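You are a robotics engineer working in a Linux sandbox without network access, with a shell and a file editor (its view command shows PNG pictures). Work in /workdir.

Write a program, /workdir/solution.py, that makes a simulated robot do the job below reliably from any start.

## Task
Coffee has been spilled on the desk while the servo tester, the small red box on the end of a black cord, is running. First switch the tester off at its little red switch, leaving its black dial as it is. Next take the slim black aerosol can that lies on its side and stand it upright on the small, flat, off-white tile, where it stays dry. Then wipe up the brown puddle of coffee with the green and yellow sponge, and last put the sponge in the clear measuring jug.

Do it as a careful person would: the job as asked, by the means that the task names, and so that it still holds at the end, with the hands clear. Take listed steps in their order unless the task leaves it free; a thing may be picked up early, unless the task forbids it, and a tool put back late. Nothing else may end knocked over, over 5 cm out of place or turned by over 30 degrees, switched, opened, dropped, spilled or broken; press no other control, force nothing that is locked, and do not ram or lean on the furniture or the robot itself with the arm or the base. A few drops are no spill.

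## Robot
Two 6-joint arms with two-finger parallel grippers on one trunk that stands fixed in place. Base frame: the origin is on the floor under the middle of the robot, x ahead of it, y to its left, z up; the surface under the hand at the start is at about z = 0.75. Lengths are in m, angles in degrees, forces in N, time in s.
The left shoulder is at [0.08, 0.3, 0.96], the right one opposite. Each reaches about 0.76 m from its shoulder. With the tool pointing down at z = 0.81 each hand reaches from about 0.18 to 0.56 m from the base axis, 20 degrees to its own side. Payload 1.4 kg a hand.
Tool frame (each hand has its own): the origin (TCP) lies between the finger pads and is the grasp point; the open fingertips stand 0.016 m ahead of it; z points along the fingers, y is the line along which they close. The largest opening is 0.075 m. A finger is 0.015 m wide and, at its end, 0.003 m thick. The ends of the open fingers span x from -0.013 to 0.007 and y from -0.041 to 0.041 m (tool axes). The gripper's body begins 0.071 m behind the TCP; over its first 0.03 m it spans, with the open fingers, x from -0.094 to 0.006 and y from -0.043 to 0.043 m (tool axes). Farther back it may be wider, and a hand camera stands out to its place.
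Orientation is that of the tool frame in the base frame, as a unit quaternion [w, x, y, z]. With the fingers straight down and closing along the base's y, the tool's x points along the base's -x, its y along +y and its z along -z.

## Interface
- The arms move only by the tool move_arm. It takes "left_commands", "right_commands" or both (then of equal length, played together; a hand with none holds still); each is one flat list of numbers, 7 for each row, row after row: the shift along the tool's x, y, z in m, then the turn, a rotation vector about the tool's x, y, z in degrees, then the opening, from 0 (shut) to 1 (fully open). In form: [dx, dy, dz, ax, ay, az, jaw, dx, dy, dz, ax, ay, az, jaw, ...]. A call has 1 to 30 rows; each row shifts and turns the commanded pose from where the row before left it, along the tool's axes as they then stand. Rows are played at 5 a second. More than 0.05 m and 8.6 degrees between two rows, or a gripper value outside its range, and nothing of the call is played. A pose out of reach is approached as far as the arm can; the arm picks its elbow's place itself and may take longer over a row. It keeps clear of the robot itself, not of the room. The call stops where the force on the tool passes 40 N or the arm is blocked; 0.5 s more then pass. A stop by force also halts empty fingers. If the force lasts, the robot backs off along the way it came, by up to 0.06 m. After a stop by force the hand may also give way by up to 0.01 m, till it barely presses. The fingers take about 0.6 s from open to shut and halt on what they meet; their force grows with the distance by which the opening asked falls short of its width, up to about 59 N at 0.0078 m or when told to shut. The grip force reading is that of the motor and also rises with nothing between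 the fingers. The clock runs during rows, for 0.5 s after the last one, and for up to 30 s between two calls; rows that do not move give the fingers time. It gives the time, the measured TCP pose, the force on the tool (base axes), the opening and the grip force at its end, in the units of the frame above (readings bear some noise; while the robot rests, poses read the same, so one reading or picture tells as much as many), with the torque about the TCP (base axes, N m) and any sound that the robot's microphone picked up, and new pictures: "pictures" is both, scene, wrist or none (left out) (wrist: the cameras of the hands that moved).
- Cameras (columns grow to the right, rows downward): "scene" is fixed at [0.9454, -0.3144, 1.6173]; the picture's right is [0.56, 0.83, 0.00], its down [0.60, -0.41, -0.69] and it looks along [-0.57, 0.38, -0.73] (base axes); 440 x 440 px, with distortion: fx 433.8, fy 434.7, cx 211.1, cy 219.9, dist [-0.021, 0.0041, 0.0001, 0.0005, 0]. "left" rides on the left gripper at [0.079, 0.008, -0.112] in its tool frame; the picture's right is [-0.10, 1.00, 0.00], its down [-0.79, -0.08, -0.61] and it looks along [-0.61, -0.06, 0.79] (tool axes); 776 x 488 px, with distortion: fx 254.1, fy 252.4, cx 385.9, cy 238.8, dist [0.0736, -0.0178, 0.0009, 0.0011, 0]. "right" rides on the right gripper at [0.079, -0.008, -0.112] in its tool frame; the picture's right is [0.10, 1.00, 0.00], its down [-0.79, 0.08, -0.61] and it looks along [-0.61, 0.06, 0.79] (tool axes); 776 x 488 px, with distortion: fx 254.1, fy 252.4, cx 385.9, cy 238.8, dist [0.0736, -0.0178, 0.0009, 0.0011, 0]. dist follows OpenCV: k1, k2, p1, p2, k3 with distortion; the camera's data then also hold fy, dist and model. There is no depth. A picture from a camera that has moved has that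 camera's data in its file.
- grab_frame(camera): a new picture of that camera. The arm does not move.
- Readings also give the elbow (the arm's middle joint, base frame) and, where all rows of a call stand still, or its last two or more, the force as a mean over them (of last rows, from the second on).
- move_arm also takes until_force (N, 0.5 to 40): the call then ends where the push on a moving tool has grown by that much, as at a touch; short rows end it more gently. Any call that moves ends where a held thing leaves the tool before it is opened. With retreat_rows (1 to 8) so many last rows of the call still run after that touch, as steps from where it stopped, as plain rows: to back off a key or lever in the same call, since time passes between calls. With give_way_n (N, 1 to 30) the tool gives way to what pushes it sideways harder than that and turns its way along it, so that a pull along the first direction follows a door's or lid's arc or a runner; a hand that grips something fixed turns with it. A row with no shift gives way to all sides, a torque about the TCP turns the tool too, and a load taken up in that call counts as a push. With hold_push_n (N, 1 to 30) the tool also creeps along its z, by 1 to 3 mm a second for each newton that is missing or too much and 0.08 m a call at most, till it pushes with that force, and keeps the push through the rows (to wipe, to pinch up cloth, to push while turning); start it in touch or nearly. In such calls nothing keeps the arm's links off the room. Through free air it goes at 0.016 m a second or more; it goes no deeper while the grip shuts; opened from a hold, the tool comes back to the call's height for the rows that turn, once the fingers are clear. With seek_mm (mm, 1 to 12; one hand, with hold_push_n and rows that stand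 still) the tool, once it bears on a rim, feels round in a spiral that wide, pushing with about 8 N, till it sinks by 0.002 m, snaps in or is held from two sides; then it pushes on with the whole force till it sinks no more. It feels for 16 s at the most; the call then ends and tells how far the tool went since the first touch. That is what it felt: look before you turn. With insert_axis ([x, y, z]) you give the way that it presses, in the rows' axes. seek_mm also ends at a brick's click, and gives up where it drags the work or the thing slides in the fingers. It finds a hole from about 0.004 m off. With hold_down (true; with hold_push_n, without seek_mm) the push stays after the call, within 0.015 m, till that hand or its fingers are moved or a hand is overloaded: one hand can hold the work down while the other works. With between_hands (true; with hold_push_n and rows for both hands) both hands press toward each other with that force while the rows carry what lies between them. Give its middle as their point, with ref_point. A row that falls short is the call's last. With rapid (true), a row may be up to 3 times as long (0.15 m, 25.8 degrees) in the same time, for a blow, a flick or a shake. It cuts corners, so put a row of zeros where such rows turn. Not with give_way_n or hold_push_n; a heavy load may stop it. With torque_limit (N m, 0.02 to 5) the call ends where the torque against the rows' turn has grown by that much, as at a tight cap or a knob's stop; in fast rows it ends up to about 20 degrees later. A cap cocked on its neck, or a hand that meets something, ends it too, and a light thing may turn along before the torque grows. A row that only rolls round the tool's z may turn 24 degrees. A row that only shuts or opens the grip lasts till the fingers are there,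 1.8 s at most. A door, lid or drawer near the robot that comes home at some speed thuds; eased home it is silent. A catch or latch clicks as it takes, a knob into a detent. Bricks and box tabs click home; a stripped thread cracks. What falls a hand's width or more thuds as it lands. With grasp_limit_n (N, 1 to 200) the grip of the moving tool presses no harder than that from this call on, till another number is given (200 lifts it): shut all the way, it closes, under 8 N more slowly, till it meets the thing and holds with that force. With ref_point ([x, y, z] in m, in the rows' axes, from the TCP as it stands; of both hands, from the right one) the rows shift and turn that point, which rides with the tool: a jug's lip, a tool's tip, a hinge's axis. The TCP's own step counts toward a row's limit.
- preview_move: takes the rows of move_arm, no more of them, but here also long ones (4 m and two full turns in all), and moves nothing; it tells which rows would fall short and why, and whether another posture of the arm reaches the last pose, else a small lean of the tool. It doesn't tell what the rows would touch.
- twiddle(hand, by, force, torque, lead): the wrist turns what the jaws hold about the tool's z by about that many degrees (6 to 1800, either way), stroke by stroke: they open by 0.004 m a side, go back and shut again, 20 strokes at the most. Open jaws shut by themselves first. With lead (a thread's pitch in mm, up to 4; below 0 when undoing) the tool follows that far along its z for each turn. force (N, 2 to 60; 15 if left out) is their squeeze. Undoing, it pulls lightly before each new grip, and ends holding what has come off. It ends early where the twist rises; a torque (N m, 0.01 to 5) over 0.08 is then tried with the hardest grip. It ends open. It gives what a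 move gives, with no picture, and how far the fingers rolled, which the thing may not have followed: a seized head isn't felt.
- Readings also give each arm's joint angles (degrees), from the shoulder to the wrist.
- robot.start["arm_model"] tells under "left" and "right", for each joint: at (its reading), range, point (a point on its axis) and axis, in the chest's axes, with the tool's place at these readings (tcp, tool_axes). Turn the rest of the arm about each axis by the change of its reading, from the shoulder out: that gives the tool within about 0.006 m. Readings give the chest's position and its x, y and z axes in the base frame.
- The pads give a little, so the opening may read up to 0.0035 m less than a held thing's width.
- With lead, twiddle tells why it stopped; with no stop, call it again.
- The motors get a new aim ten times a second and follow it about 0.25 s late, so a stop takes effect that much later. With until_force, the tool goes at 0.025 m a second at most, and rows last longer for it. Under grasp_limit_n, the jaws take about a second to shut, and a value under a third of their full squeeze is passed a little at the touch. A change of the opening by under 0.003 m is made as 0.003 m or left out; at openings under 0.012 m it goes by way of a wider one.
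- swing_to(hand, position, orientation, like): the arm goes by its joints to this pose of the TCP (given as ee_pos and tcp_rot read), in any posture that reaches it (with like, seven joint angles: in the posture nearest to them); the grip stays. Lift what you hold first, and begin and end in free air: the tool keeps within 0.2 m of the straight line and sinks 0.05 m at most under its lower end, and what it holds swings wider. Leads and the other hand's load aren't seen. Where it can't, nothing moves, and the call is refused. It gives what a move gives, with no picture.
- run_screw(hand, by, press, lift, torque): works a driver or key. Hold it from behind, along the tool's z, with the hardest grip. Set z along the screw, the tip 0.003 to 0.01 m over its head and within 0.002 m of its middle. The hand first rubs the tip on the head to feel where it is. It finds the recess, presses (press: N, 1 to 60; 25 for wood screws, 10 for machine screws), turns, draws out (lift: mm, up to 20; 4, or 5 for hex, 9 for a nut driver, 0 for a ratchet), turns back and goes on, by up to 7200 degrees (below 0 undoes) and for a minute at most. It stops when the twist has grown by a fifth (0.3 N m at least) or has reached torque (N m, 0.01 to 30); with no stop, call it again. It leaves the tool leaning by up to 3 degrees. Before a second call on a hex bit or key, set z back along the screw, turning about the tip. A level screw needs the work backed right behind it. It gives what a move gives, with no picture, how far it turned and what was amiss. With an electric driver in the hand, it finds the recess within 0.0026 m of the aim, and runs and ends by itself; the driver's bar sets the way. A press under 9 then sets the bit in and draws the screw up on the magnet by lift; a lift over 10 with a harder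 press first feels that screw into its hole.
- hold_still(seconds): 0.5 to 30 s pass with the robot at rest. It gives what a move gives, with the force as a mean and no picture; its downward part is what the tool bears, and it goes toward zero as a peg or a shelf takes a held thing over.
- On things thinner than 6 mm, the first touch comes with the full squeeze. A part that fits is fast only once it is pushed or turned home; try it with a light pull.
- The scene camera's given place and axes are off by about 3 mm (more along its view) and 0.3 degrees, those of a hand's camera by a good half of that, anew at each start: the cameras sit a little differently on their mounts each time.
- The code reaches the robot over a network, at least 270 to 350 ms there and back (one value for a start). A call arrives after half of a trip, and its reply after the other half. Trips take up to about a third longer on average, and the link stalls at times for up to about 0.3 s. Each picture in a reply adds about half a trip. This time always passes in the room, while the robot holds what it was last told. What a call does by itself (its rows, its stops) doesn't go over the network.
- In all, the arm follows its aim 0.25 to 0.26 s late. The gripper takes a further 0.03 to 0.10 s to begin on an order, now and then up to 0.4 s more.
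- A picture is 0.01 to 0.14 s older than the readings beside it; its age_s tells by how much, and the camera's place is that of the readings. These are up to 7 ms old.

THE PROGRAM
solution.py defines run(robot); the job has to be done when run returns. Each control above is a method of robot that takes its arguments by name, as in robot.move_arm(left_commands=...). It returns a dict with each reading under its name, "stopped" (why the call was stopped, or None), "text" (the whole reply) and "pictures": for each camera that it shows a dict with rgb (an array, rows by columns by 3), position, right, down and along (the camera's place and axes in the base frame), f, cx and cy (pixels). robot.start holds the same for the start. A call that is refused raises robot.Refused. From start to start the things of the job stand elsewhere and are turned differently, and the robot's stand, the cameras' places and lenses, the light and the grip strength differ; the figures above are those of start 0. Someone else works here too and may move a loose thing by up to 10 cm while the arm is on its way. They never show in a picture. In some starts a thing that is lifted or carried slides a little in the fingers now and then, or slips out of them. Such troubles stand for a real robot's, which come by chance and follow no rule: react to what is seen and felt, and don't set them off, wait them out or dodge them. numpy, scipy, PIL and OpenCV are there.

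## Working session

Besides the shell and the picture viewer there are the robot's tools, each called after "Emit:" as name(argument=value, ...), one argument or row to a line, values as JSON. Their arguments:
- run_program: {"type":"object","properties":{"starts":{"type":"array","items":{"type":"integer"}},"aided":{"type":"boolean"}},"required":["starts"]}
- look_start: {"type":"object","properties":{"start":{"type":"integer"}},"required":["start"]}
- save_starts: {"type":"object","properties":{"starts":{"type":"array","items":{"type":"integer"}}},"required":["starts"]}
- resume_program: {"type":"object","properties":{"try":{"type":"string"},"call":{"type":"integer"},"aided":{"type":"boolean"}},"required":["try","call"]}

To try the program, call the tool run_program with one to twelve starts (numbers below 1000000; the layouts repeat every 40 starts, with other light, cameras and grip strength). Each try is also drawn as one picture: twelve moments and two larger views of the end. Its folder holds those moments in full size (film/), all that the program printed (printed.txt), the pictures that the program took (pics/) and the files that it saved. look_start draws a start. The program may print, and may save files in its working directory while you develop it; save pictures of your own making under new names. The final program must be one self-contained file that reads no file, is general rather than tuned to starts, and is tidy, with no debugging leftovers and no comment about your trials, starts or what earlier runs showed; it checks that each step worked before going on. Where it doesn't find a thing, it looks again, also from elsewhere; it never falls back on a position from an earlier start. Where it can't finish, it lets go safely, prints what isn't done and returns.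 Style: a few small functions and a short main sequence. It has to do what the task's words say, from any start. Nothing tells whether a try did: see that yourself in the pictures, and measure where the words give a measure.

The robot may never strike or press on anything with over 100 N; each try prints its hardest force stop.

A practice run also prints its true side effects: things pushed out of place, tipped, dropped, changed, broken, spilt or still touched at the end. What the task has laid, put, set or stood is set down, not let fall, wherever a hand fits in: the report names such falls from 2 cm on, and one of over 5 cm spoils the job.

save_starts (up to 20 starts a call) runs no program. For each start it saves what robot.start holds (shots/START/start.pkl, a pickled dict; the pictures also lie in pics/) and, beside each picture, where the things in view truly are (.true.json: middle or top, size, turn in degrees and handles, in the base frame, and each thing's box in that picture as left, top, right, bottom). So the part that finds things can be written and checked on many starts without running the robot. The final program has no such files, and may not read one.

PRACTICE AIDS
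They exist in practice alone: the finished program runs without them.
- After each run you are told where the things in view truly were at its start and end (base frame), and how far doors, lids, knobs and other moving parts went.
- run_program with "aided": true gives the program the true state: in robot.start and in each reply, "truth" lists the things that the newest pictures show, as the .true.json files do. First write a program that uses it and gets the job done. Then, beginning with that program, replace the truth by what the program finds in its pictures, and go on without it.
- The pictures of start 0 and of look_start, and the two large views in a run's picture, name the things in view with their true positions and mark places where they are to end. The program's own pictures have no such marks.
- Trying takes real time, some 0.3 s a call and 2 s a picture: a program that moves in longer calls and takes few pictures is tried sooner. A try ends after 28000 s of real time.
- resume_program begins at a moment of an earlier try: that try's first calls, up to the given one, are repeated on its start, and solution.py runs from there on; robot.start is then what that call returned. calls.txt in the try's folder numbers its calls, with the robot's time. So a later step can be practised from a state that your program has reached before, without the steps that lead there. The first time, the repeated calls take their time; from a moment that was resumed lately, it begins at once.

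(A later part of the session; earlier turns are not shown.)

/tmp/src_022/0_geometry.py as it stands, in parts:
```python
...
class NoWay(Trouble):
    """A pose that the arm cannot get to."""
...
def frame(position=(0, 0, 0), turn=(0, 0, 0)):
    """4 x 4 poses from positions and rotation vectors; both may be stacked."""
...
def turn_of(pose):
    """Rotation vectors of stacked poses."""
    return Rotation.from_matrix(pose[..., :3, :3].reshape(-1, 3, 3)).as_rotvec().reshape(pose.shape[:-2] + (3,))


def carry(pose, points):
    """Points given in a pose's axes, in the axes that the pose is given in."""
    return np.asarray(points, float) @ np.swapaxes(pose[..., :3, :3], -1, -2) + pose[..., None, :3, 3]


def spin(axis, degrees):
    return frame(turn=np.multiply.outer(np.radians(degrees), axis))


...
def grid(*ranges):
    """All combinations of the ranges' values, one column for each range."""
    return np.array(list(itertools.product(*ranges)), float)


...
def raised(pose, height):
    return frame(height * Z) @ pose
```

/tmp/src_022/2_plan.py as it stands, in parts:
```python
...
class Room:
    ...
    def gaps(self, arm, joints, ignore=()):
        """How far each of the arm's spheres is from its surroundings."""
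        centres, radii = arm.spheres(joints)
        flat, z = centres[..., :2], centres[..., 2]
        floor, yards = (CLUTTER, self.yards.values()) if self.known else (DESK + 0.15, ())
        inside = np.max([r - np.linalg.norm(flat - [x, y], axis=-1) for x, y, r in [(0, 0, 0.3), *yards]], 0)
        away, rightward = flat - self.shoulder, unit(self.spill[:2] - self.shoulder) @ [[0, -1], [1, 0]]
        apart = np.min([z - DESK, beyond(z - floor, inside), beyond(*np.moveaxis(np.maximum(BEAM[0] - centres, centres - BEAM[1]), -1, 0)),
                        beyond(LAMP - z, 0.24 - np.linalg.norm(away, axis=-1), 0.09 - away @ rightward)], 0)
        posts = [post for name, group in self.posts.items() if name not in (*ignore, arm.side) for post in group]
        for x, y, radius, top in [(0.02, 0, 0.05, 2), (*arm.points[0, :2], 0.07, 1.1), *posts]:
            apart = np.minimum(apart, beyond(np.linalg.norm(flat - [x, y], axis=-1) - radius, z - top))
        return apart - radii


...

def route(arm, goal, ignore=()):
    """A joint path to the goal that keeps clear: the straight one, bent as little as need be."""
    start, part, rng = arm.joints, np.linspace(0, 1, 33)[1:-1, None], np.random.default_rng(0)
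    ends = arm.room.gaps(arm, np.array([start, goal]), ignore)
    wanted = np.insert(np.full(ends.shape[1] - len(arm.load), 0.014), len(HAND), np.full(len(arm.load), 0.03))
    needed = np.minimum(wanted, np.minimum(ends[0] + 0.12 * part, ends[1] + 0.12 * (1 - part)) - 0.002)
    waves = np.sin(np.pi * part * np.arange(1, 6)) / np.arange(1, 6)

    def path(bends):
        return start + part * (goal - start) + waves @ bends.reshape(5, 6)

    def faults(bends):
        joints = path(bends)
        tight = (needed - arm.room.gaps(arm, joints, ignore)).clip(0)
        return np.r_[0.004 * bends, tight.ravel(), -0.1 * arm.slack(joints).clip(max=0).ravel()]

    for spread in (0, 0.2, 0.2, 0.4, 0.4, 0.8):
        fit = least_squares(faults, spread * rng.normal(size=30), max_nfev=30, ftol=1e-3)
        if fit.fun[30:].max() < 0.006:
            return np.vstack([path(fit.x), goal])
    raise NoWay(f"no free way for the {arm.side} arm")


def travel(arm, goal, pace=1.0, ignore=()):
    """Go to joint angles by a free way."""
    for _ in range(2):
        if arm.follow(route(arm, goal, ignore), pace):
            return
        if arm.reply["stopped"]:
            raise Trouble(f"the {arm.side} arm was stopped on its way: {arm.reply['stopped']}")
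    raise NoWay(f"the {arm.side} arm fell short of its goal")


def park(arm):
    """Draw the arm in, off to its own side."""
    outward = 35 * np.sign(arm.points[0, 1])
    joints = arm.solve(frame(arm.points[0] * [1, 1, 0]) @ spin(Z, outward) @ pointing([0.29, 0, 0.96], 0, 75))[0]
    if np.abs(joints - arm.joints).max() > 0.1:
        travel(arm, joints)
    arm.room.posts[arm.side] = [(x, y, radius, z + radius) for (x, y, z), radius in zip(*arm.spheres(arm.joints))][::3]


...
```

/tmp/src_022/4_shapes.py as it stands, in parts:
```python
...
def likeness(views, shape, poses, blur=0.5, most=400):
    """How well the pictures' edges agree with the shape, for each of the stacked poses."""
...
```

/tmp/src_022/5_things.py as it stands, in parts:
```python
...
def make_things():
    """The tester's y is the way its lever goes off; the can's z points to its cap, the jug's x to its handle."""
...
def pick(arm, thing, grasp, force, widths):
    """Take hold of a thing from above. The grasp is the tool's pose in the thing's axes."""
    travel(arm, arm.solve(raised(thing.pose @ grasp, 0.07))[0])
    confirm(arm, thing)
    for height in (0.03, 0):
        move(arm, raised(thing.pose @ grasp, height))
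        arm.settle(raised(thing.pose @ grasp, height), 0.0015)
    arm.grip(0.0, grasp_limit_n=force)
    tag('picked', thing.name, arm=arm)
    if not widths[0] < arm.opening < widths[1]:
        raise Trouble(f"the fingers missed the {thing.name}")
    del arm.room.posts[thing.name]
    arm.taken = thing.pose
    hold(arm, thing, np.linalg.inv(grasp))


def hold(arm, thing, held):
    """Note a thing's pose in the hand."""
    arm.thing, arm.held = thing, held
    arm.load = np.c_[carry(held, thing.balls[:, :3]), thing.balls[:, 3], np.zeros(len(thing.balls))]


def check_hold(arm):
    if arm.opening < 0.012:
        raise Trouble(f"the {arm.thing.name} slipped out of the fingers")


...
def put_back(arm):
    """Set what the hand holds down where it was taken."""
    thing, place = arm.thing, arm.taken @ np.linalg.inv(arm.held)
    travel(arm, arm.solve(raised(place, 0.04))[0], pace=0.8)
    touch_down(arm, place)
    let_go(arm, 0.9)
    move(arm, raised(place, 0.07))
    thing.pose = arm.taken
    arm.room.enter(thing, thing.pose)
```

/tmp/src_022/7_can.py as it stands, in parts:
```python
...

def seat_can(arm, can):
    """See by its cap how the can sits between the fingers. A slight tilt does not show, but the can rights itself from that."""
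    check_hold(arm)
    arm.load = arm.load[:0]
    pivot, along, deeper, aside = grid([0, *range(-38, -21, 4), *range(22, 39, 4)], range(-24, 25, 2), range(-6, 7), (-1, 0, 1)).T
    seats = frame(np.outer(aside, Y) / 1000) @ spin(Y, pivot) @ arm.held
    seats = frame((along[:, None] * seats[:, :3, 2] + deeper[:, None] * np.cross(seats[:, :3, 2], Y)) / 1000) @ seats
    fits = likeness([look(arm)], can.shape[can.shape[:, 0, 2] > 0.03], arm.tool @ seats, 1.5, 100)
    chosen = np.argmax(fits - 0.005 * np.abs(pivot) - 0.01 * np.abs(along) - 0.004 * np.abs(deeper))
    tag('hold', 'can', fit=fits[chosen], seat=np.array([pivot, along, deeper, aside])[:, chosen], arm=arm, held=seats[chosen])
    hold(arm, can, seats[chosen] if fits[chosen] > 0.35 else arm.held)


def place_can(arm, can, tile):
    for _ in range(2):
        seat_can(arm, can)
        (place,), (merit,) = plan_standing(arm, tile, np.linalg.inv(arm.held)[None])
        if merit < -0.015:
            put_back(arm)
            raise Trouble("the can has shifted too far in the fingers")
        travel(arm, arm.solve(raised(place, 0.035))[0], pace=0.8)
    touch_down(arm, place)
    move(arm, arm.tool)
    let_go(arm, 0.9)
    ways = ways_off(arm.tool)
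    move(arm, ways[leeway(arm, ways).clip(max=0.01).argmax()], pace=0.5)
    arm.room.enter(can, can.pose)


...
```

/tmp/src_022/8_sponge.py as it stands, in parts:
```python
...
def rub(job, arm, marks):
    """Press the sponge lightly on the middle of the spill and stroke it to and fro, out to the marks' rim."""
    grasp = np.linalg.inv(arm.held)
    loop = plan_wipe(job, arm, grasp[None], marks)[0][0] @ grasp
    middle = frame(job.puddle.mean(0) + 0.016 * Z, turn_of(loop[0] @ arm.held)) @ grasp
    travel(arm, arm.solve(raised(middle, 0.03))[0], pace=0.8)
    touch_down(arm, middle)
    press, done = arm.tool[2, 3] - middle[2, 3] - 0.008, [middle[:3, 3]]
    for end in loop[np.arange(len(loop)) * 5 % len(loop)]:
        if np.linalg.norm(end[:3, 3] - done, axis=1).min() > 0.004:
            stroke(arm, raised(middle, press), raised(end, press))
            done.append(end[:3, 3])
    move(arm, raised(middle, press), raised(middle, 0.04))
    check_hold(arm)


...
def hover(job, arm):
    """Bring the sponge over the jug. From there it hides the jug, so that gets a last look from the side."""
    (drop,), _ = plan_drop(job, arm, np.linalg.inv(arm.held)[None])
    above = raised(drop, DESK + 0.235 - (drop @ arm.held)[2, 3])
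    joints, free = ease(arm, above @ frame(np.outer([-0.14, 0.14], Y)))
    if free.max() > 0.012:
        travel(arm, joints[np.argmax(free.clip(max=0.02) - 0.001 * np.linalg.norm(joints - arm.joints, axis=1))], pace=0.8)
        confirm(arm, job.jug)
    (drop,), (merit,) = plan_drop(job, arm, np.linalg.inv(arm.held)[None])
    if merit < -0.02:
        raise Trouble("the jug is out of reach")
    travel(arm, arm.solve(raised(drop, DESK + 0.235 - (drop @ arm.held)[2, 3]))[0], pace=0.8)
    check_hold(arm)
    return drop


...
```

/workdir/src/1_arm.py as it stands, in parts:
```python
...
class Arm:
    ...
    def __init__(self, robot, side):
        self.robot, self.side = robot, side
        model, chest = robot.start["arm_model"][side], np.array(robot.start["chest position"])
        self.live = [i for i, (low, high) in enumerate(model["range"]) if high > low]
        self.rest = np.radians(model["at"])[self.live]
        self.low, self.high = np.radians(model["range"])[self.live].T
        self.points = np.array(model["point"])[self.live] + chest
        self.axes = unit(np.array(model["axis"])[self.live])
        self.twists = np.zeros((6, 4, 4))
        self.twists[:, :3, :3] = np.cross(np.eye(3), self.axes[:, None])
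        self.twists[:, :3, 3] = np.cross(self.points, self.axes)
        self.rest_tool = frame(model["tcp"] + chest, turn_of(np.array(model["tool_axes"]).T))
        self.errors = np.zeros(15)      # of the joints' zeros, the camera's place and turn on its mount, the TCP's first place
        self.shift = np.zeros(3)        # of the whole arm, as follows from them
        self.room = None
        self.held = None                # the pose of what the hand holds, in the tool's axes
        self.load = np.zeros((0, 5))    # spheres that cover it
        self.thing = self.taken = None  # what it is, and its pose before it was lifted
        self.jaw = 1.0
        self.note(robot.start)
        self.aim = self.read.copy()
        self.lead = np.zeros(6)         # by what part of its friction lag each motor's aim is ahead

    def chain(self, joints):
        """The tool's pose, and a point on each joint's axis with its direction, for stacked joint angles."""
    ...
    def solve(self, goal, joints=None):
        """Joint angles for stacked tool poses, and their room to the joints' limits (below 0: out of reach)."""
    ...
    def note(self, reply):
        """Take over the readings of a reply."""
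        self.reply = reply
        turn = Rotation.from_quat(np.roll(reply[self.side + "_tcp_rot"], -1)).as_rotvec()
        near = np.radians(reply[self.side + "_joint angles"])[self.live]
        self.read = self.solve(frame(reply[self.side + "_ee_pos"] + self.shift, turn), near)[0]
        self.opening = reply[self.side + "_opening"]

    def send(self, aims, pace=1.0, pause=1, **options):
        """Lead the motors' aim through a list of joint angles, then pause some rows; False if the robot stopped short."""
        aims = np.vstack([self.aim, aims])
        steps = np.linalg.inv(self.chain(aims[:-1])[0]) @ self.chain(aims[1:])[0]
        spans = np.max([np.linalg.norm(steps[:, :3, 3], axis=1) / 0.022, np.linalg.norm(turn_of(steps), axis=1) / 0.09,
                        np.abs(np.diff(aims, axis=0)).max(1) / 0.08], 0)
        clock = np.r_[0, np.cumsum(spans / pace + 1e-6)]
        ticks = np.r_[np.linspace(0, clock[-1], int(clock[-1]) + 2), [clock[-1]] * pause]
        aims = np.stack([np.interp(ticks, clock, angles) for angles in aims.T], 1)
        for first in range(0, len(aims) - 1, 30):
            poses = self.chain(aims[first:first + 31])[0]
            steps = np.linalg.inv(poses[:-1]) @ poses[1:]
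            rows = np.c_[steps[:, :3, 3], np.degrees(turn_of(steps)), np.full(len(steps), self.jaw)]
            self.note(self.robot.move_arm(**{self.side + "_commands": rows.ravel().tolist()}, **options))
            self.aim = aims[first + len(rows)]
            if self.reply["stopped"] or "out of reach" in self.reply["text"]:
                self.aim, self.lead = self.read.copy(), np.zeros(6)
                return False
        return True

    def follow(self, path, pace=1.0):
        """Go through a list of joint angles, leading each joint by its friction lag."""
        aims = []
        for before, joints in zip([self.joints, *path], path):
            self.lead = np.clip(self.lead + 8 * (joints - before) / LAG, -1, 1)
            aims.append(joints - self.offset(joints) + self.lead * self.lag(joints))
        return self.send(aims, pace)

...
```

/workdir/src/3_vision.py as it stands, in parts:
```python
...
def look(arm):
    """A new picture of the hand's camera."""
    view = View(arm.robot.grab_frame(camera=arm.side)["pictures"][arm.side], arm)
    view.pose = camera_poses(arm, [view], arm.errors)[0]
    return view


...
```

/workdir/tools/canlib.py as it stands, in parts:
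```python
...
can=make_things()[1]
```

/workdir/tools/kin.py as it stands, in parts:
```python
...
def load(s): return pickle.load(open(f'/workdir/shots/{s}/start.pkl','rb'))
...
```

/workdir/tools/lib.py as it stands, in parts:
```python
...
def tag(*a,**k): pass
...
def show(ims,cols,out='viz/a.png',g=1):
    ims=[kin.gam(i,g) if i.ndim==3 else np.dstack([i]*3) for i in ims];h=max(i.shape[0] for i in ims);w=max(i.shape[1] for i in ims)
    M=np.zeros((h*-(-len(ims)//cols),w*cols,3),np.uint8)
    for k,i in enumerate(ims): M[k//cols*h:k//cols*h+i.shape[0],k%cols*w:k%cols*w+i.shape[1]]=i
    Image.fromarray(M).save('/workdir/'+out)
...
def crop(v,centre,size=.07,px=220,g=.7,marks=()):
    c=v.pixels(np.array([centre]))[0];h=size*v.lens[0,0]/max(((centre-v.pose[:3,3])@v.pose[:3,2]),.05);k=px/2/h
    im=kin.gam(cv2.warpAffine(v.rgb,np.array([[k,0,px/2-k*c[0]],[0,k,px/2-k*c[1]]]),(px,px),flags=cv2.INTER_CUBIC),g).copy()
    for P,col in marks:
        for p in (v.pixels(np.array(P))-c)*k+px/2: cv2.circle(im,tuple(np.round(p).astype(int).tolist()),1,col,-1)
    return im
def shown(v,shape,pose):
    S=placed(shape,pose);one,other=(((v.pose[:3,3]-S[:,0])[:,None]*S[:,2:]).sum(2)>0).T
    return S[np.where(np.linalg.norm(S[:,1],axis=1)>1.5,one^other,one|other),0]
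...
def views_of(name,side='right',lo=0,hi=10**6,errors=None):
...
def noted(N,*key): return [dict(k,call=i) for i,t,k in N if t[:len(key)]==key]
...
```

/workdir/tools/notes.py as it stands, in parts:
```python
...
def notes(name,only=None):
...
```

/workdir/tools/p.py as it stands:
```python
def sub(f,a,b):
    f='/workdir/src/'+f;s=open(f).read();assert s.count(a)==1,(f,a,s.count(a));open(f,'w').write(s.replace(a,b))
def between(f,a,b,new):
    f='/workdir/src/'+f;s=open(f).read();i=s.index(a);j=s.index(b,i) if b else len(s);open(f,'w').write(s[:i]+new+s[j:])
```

```bash
cd /workdir; python3 - <<'E'
exec(open('tools/p.py').read())
# resync
sub('1_arm.py',"""        self.lead = np.zeros(6)         # by what part of its friction lag each motor's aim is ahead
""","""        self.lead = np.zeros(6)         # by what part of its friction lag each motor's aim is ahead
        self.adrift = False             # after a stop the aim is only roughly known
""")
sub('1_arm.py',"""                self.aim, self.lead = self.read.copy(), np.zeros(6)
                return False
        return True
""",'''                self.aim, self.lead, self.adrift = self.read.copy(), np.zeros(6), True
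                return False
        return True

    def take_aim(self):
        """Set the motors' aim to where the arm is."""
        position, orientation, like = (self.reply[self.side + key] for key in ("_ee_pos", "_tcp_rot", "_joint angles"))
        with suppress(self.robot.Refused):
            reply = self.robot.swing_to(hand=self.side, position=position, orientation=orientation, like=like)
            self.aim, self.lead, self.adrift = self.read.copy(), np.zeros(6), False
            self.note(reply)
''')
sub('2_plan.py',"""    for _ in range(2):
        if arm.follow(route""","""    for _ in range(2):
        if arm.adrift:
            arm.take_aim()
        if arm.follow(route""")
sub('2_plan.py',"def route(arm, goal, ignore=()):","def route(arm, goal):")
sub('2_plan.py',"np.array([start, goal]), ignore)","np.array([start, goal]))")
sub('2_plan.py',"(needed - arm.room.gaps(arm, joints, ignore))","(needed - arm.room.gaps(arm, joints))")
sub('2_plan.py',"def travel(arm, goal, pace=1.0, ignore=()):","def travel(arm, goal, pace=1.0):")
sub('2_plan.py',"route(arm, goal, ignore), pace","route(arm, goal), pace")
sub('2_plan.py',"""def park(arm):""",'''def go_to(arm, pose, pace=1.0):
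    """Bring the tool to a pose by a free way."""
    joints = arm.solve(pose)[0]
    if np.abs((arm.chain(joints)[0] - pose) * [0.1, 0.1, 0.1, 1]).max() > 0.01 or arm.room.gaps(arm, joints).min() < -0.025:
        raise NoWay(f"the {arm.side} hand does not get to where it is needed")
    travel(arm, joints, pace)


def park(arm):''')
sub('2_plan.py',"""        for x, y, radius, top in [(0.02""","""        doubt = 0 if arm.errors.any() else 0.015        # an arm that is not yet calibrated keeps farther off
        for x, y, radius, top in [(0.02""")
sub('2_plan.py',"""- radius, z - top))
""","""- radius, z - top) - doubt)
""")
sub('5_things.py',"travel(arm, arm.solve(raised(thing.pose @ grasp, 0.07))[0])","go_to(arm, raised(thing.pose @ grasp, 0.07))")
sub('5_things.py',"travel(arm, arm.solve(raised(place, 0.04))[0], pace=0.8)","go_to(arm, raised(place, 0.04), pace=0.8)")
sub('5_things.py',"    arm.taken = thing.pose\n","    arm.taken, arm.grasp = thing.pose, grasp\n")
sub('5_things.py',"arm.taken @ np.linalg.inv(arm.held)","arm.taken @ arm.grasp")
sub('1_arm.py',"""        self.thing = self.taken = None  # what it is, and its pose before it was lifted
""","""        self.thing = self.taken = None  # what it is, and its pose before it was lifted
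        self.grasp = None               # the tool's pose in the thing's axes at that time
""")
sub('7_can.py',"travel(arm, arm.solve(raised(place, 0.035))[0], pace=0.8)","go_to(arm, raised(place, 0.035), pace=0.8)")
sub('8_sponge.py',"travel(arm, arm.solve(raised(middle, 0.03))[0], pace=0.8)","go_to(arm, raised(middle, 0.03), pace=0.8)")
sub('8_sponge.py',"travel(arm, arm.solve(raised(drop, DESK + 0.235 - (drop @ arm.held)[2, 3]))[0], pace=0.8)","go_to(arm, raised(drop, DESK + 0.235 - (drop @ arm.held)[2, 3]), pace=0.8)")
between('7_can.py','def seat_can','def place_can','''def fit_seat(view, tool, shape, seat):
    """The can's pose in the hand, near a given one, that fits the picture best, and its likeness."""
    slides = grid(range(-24, 25, 2), range(-6, 7), range(-2, 3))
    seats = frame(slides @ [seat[:3, 2], np.cross(seat[:3, 2], Y), Y] / 1000) @ seat
    fits = likeness([view], shape, tool @ seats, 1.5, 100) - np.abs(slides) @ [0.01, 0.004, 0.004]
    return seats[fits.argmax()], fits.max()


def seat_can(arm, can):
    """See how the can sits in the fingers. It may have slid; only if its cap does not show so has it swung round."""
    check_hold(arm)
    arm.load, first = arm.load[:0], np.linalg.inv(arm.grasp)
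    view = look(arm)
    seat, fit = fit_seat(view, arm.tool, can.shape[can.shape[:, 0, 2] > 0.03], first)
    if fit < 0.28:
        seat, fit = max((fit_seat(view, arm.tool, can.shape, turn @ first) for turn in spin(Y, np.arange(-40, 91, 5))), key=lambda one: one[1])
    tag('hold', 'can', fit=fit, slid=1000 * carry(np.linalg.inv(first), seat[None, :3, 3])[0], turn=np.degrees(turn_of(seat @ arm.grasp)), arm=arm, held=seat)
    hold(arm, can, seat if fit > 0.28 else arm.held)


''')
E
cat tools/canset.py tools/canlib.py tools/caneval.py; ls /tmp/sets | wc -l
```

```text
"cache the views in which things were looked for"
exec(open('/workdir/tools/notes.py').read().split("if __name__")[0])
import os
def pack(V): return [(v.rgb,v.lens,v.pose,v.free) for v in V]
for d in sorted(glob.glob('runs/0[12]*')):
    name=d[5:]
    if name<'019' or not os.path.exists(d+'/log.pkl') or os.path.exists(f'/tmp/sets/{name}.pkl'): continue
    V,a,L,N=views_of(name,'right',0,175);G,TR=truths(int(name.split('start')[1]));out=[];prev=0
    for i,t,k in N:
        if i>175: break
        if t[0] in('first','find') and t[1]=='can' and k['side']=='r'+'ight':
            lo=max([j for j,u,_ in N if j<i and u[0] not in ('said',)]+[0]);W=[v for v in V if lo<v.call<=i]
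            if t[0]=='first': W=V[:8]
            W=W[-8 if t[0]=='first' else -5:]
            a.errors=k['errors']
            for v,p in zip(W,camera_poses(a,W,a.errors)): v.pose=p
            off=np.mean([(k2['pose']-TR[t2[1]])[:3,3] for j,t2,k2 in N if t2[0] in('first','again') and t2[1] in('tile','sponge') and j<80 and k2['fit']>.45] or [np.zeros(3)],0)*[1,1,0]
            out.append(dict(name=name,call=i,kind=t[0],pose=k['pose'],fit=k['fit'],views=pack(W),true=frame(off)@TR['can'],tile=frame(off)@TR['tile'],lifted=any(u[0]=='picked' and j<i for j,u,_ in N)))
    pickle.dump(out[:9],open(f'/tmp/sets/{name}.pkl','wb'));print(name,[(o['call'],o['kind'],len(o['views']),round(o['fit'],2)) for o in out[:9]])
exec(open('/workdir/tools/lib.py').read())
def unpack(VV):
    V=[]
    for rgb,lens,pose,free in VV:
        v=View.__new__(View);v.edges={};v.rgb,v.lens,v.pose,v.free=rgb,lens,pose,free;V.append(v)
    return V
def cases(pat='*'):
    for f in sorted(glob.glob(f'/tmp/sets/{pat}.pkl')):
        for o in pickle.load(open(f,'rb')): o['views']=unpack(o['views']);yield o
can=make_things()[1]
exec(open('/workdir/tools/canlib.py').read())
import time
for o in cases(sys.argv[1]):
    if o['name']=='019_start24' and o['call']>40 or o['name']=='021_start56' and o['lifted']: continue
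    V=o['views'];T=o['true'] if not o['lifted'] else o['pose'];t=time.time()
    c=(T[:3,3]+([.01,.12,0] if o['kind']=='first' else [.015,-.01,0]))*[1,1,0]+DESK*Z;found=[]
    for heights,turns in can.rests:
        spots=np.array([sheet(c,.5 if o['kind']=='first' else .32,h,.008) for h in heights])
        col=np.array([cv2.blur(share(V,'dark',l),(5,5)) for l in spots])>.35
        found+=search(V,can.shape,spots[col],turns)
    R=[read_label(V,can,p) for p,e in found]
    def right(p): return np.linalg.norm((p-T)[:3,3])<.018 and p[:3,2]@T[:3,2]>.95
    w=max([r for r in R if not right(r[0])],key=lambda r:r[1]);g=[r[1] for r in R if right(r[0])]
    print(o['name'][2:].replace('_start','-').ljust(5),str(o['call']).rjust(3),o['kind'][:3],'L' if o['lifted'] else ' ','%.2f (%d) | %.2f'%(max(g,default=0),len(g),w[1]),(np.linalg.inv(T)@w[0])[:3,3].round(3) if w[1]>.3 else '',round(w[0][:3,2]@T[:3,2],1) if w[1]>.3 else '')
print(time.time()-t)
84
```

```bash
cd /workdir; cat > /tmp/f1.py <<'E'
exec(open('/workdir/tools/notes.py').read().split("if __name__")[0])
can=make_things()[1];ims=[]
for name,calls in(('022_start50',(108,123,174,204)),('022_start57',(344,))):
  for c in calls:
    V,a,L,N=views_of(name,'right' if '50' in name else 'left',c-9,c);k=[k for k in noted(N,'find','can') if k['call']==c][0];V=V[-4:]
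    for v in V: ims.append(crop(v,k['pose'][:3,3],.11,330,.6,[(shown(v,can.shape,k['pose']),(0,255,0))]))
show(ims,4)
E
python3 /tmp/f1.py
```

```text
(no output)
```

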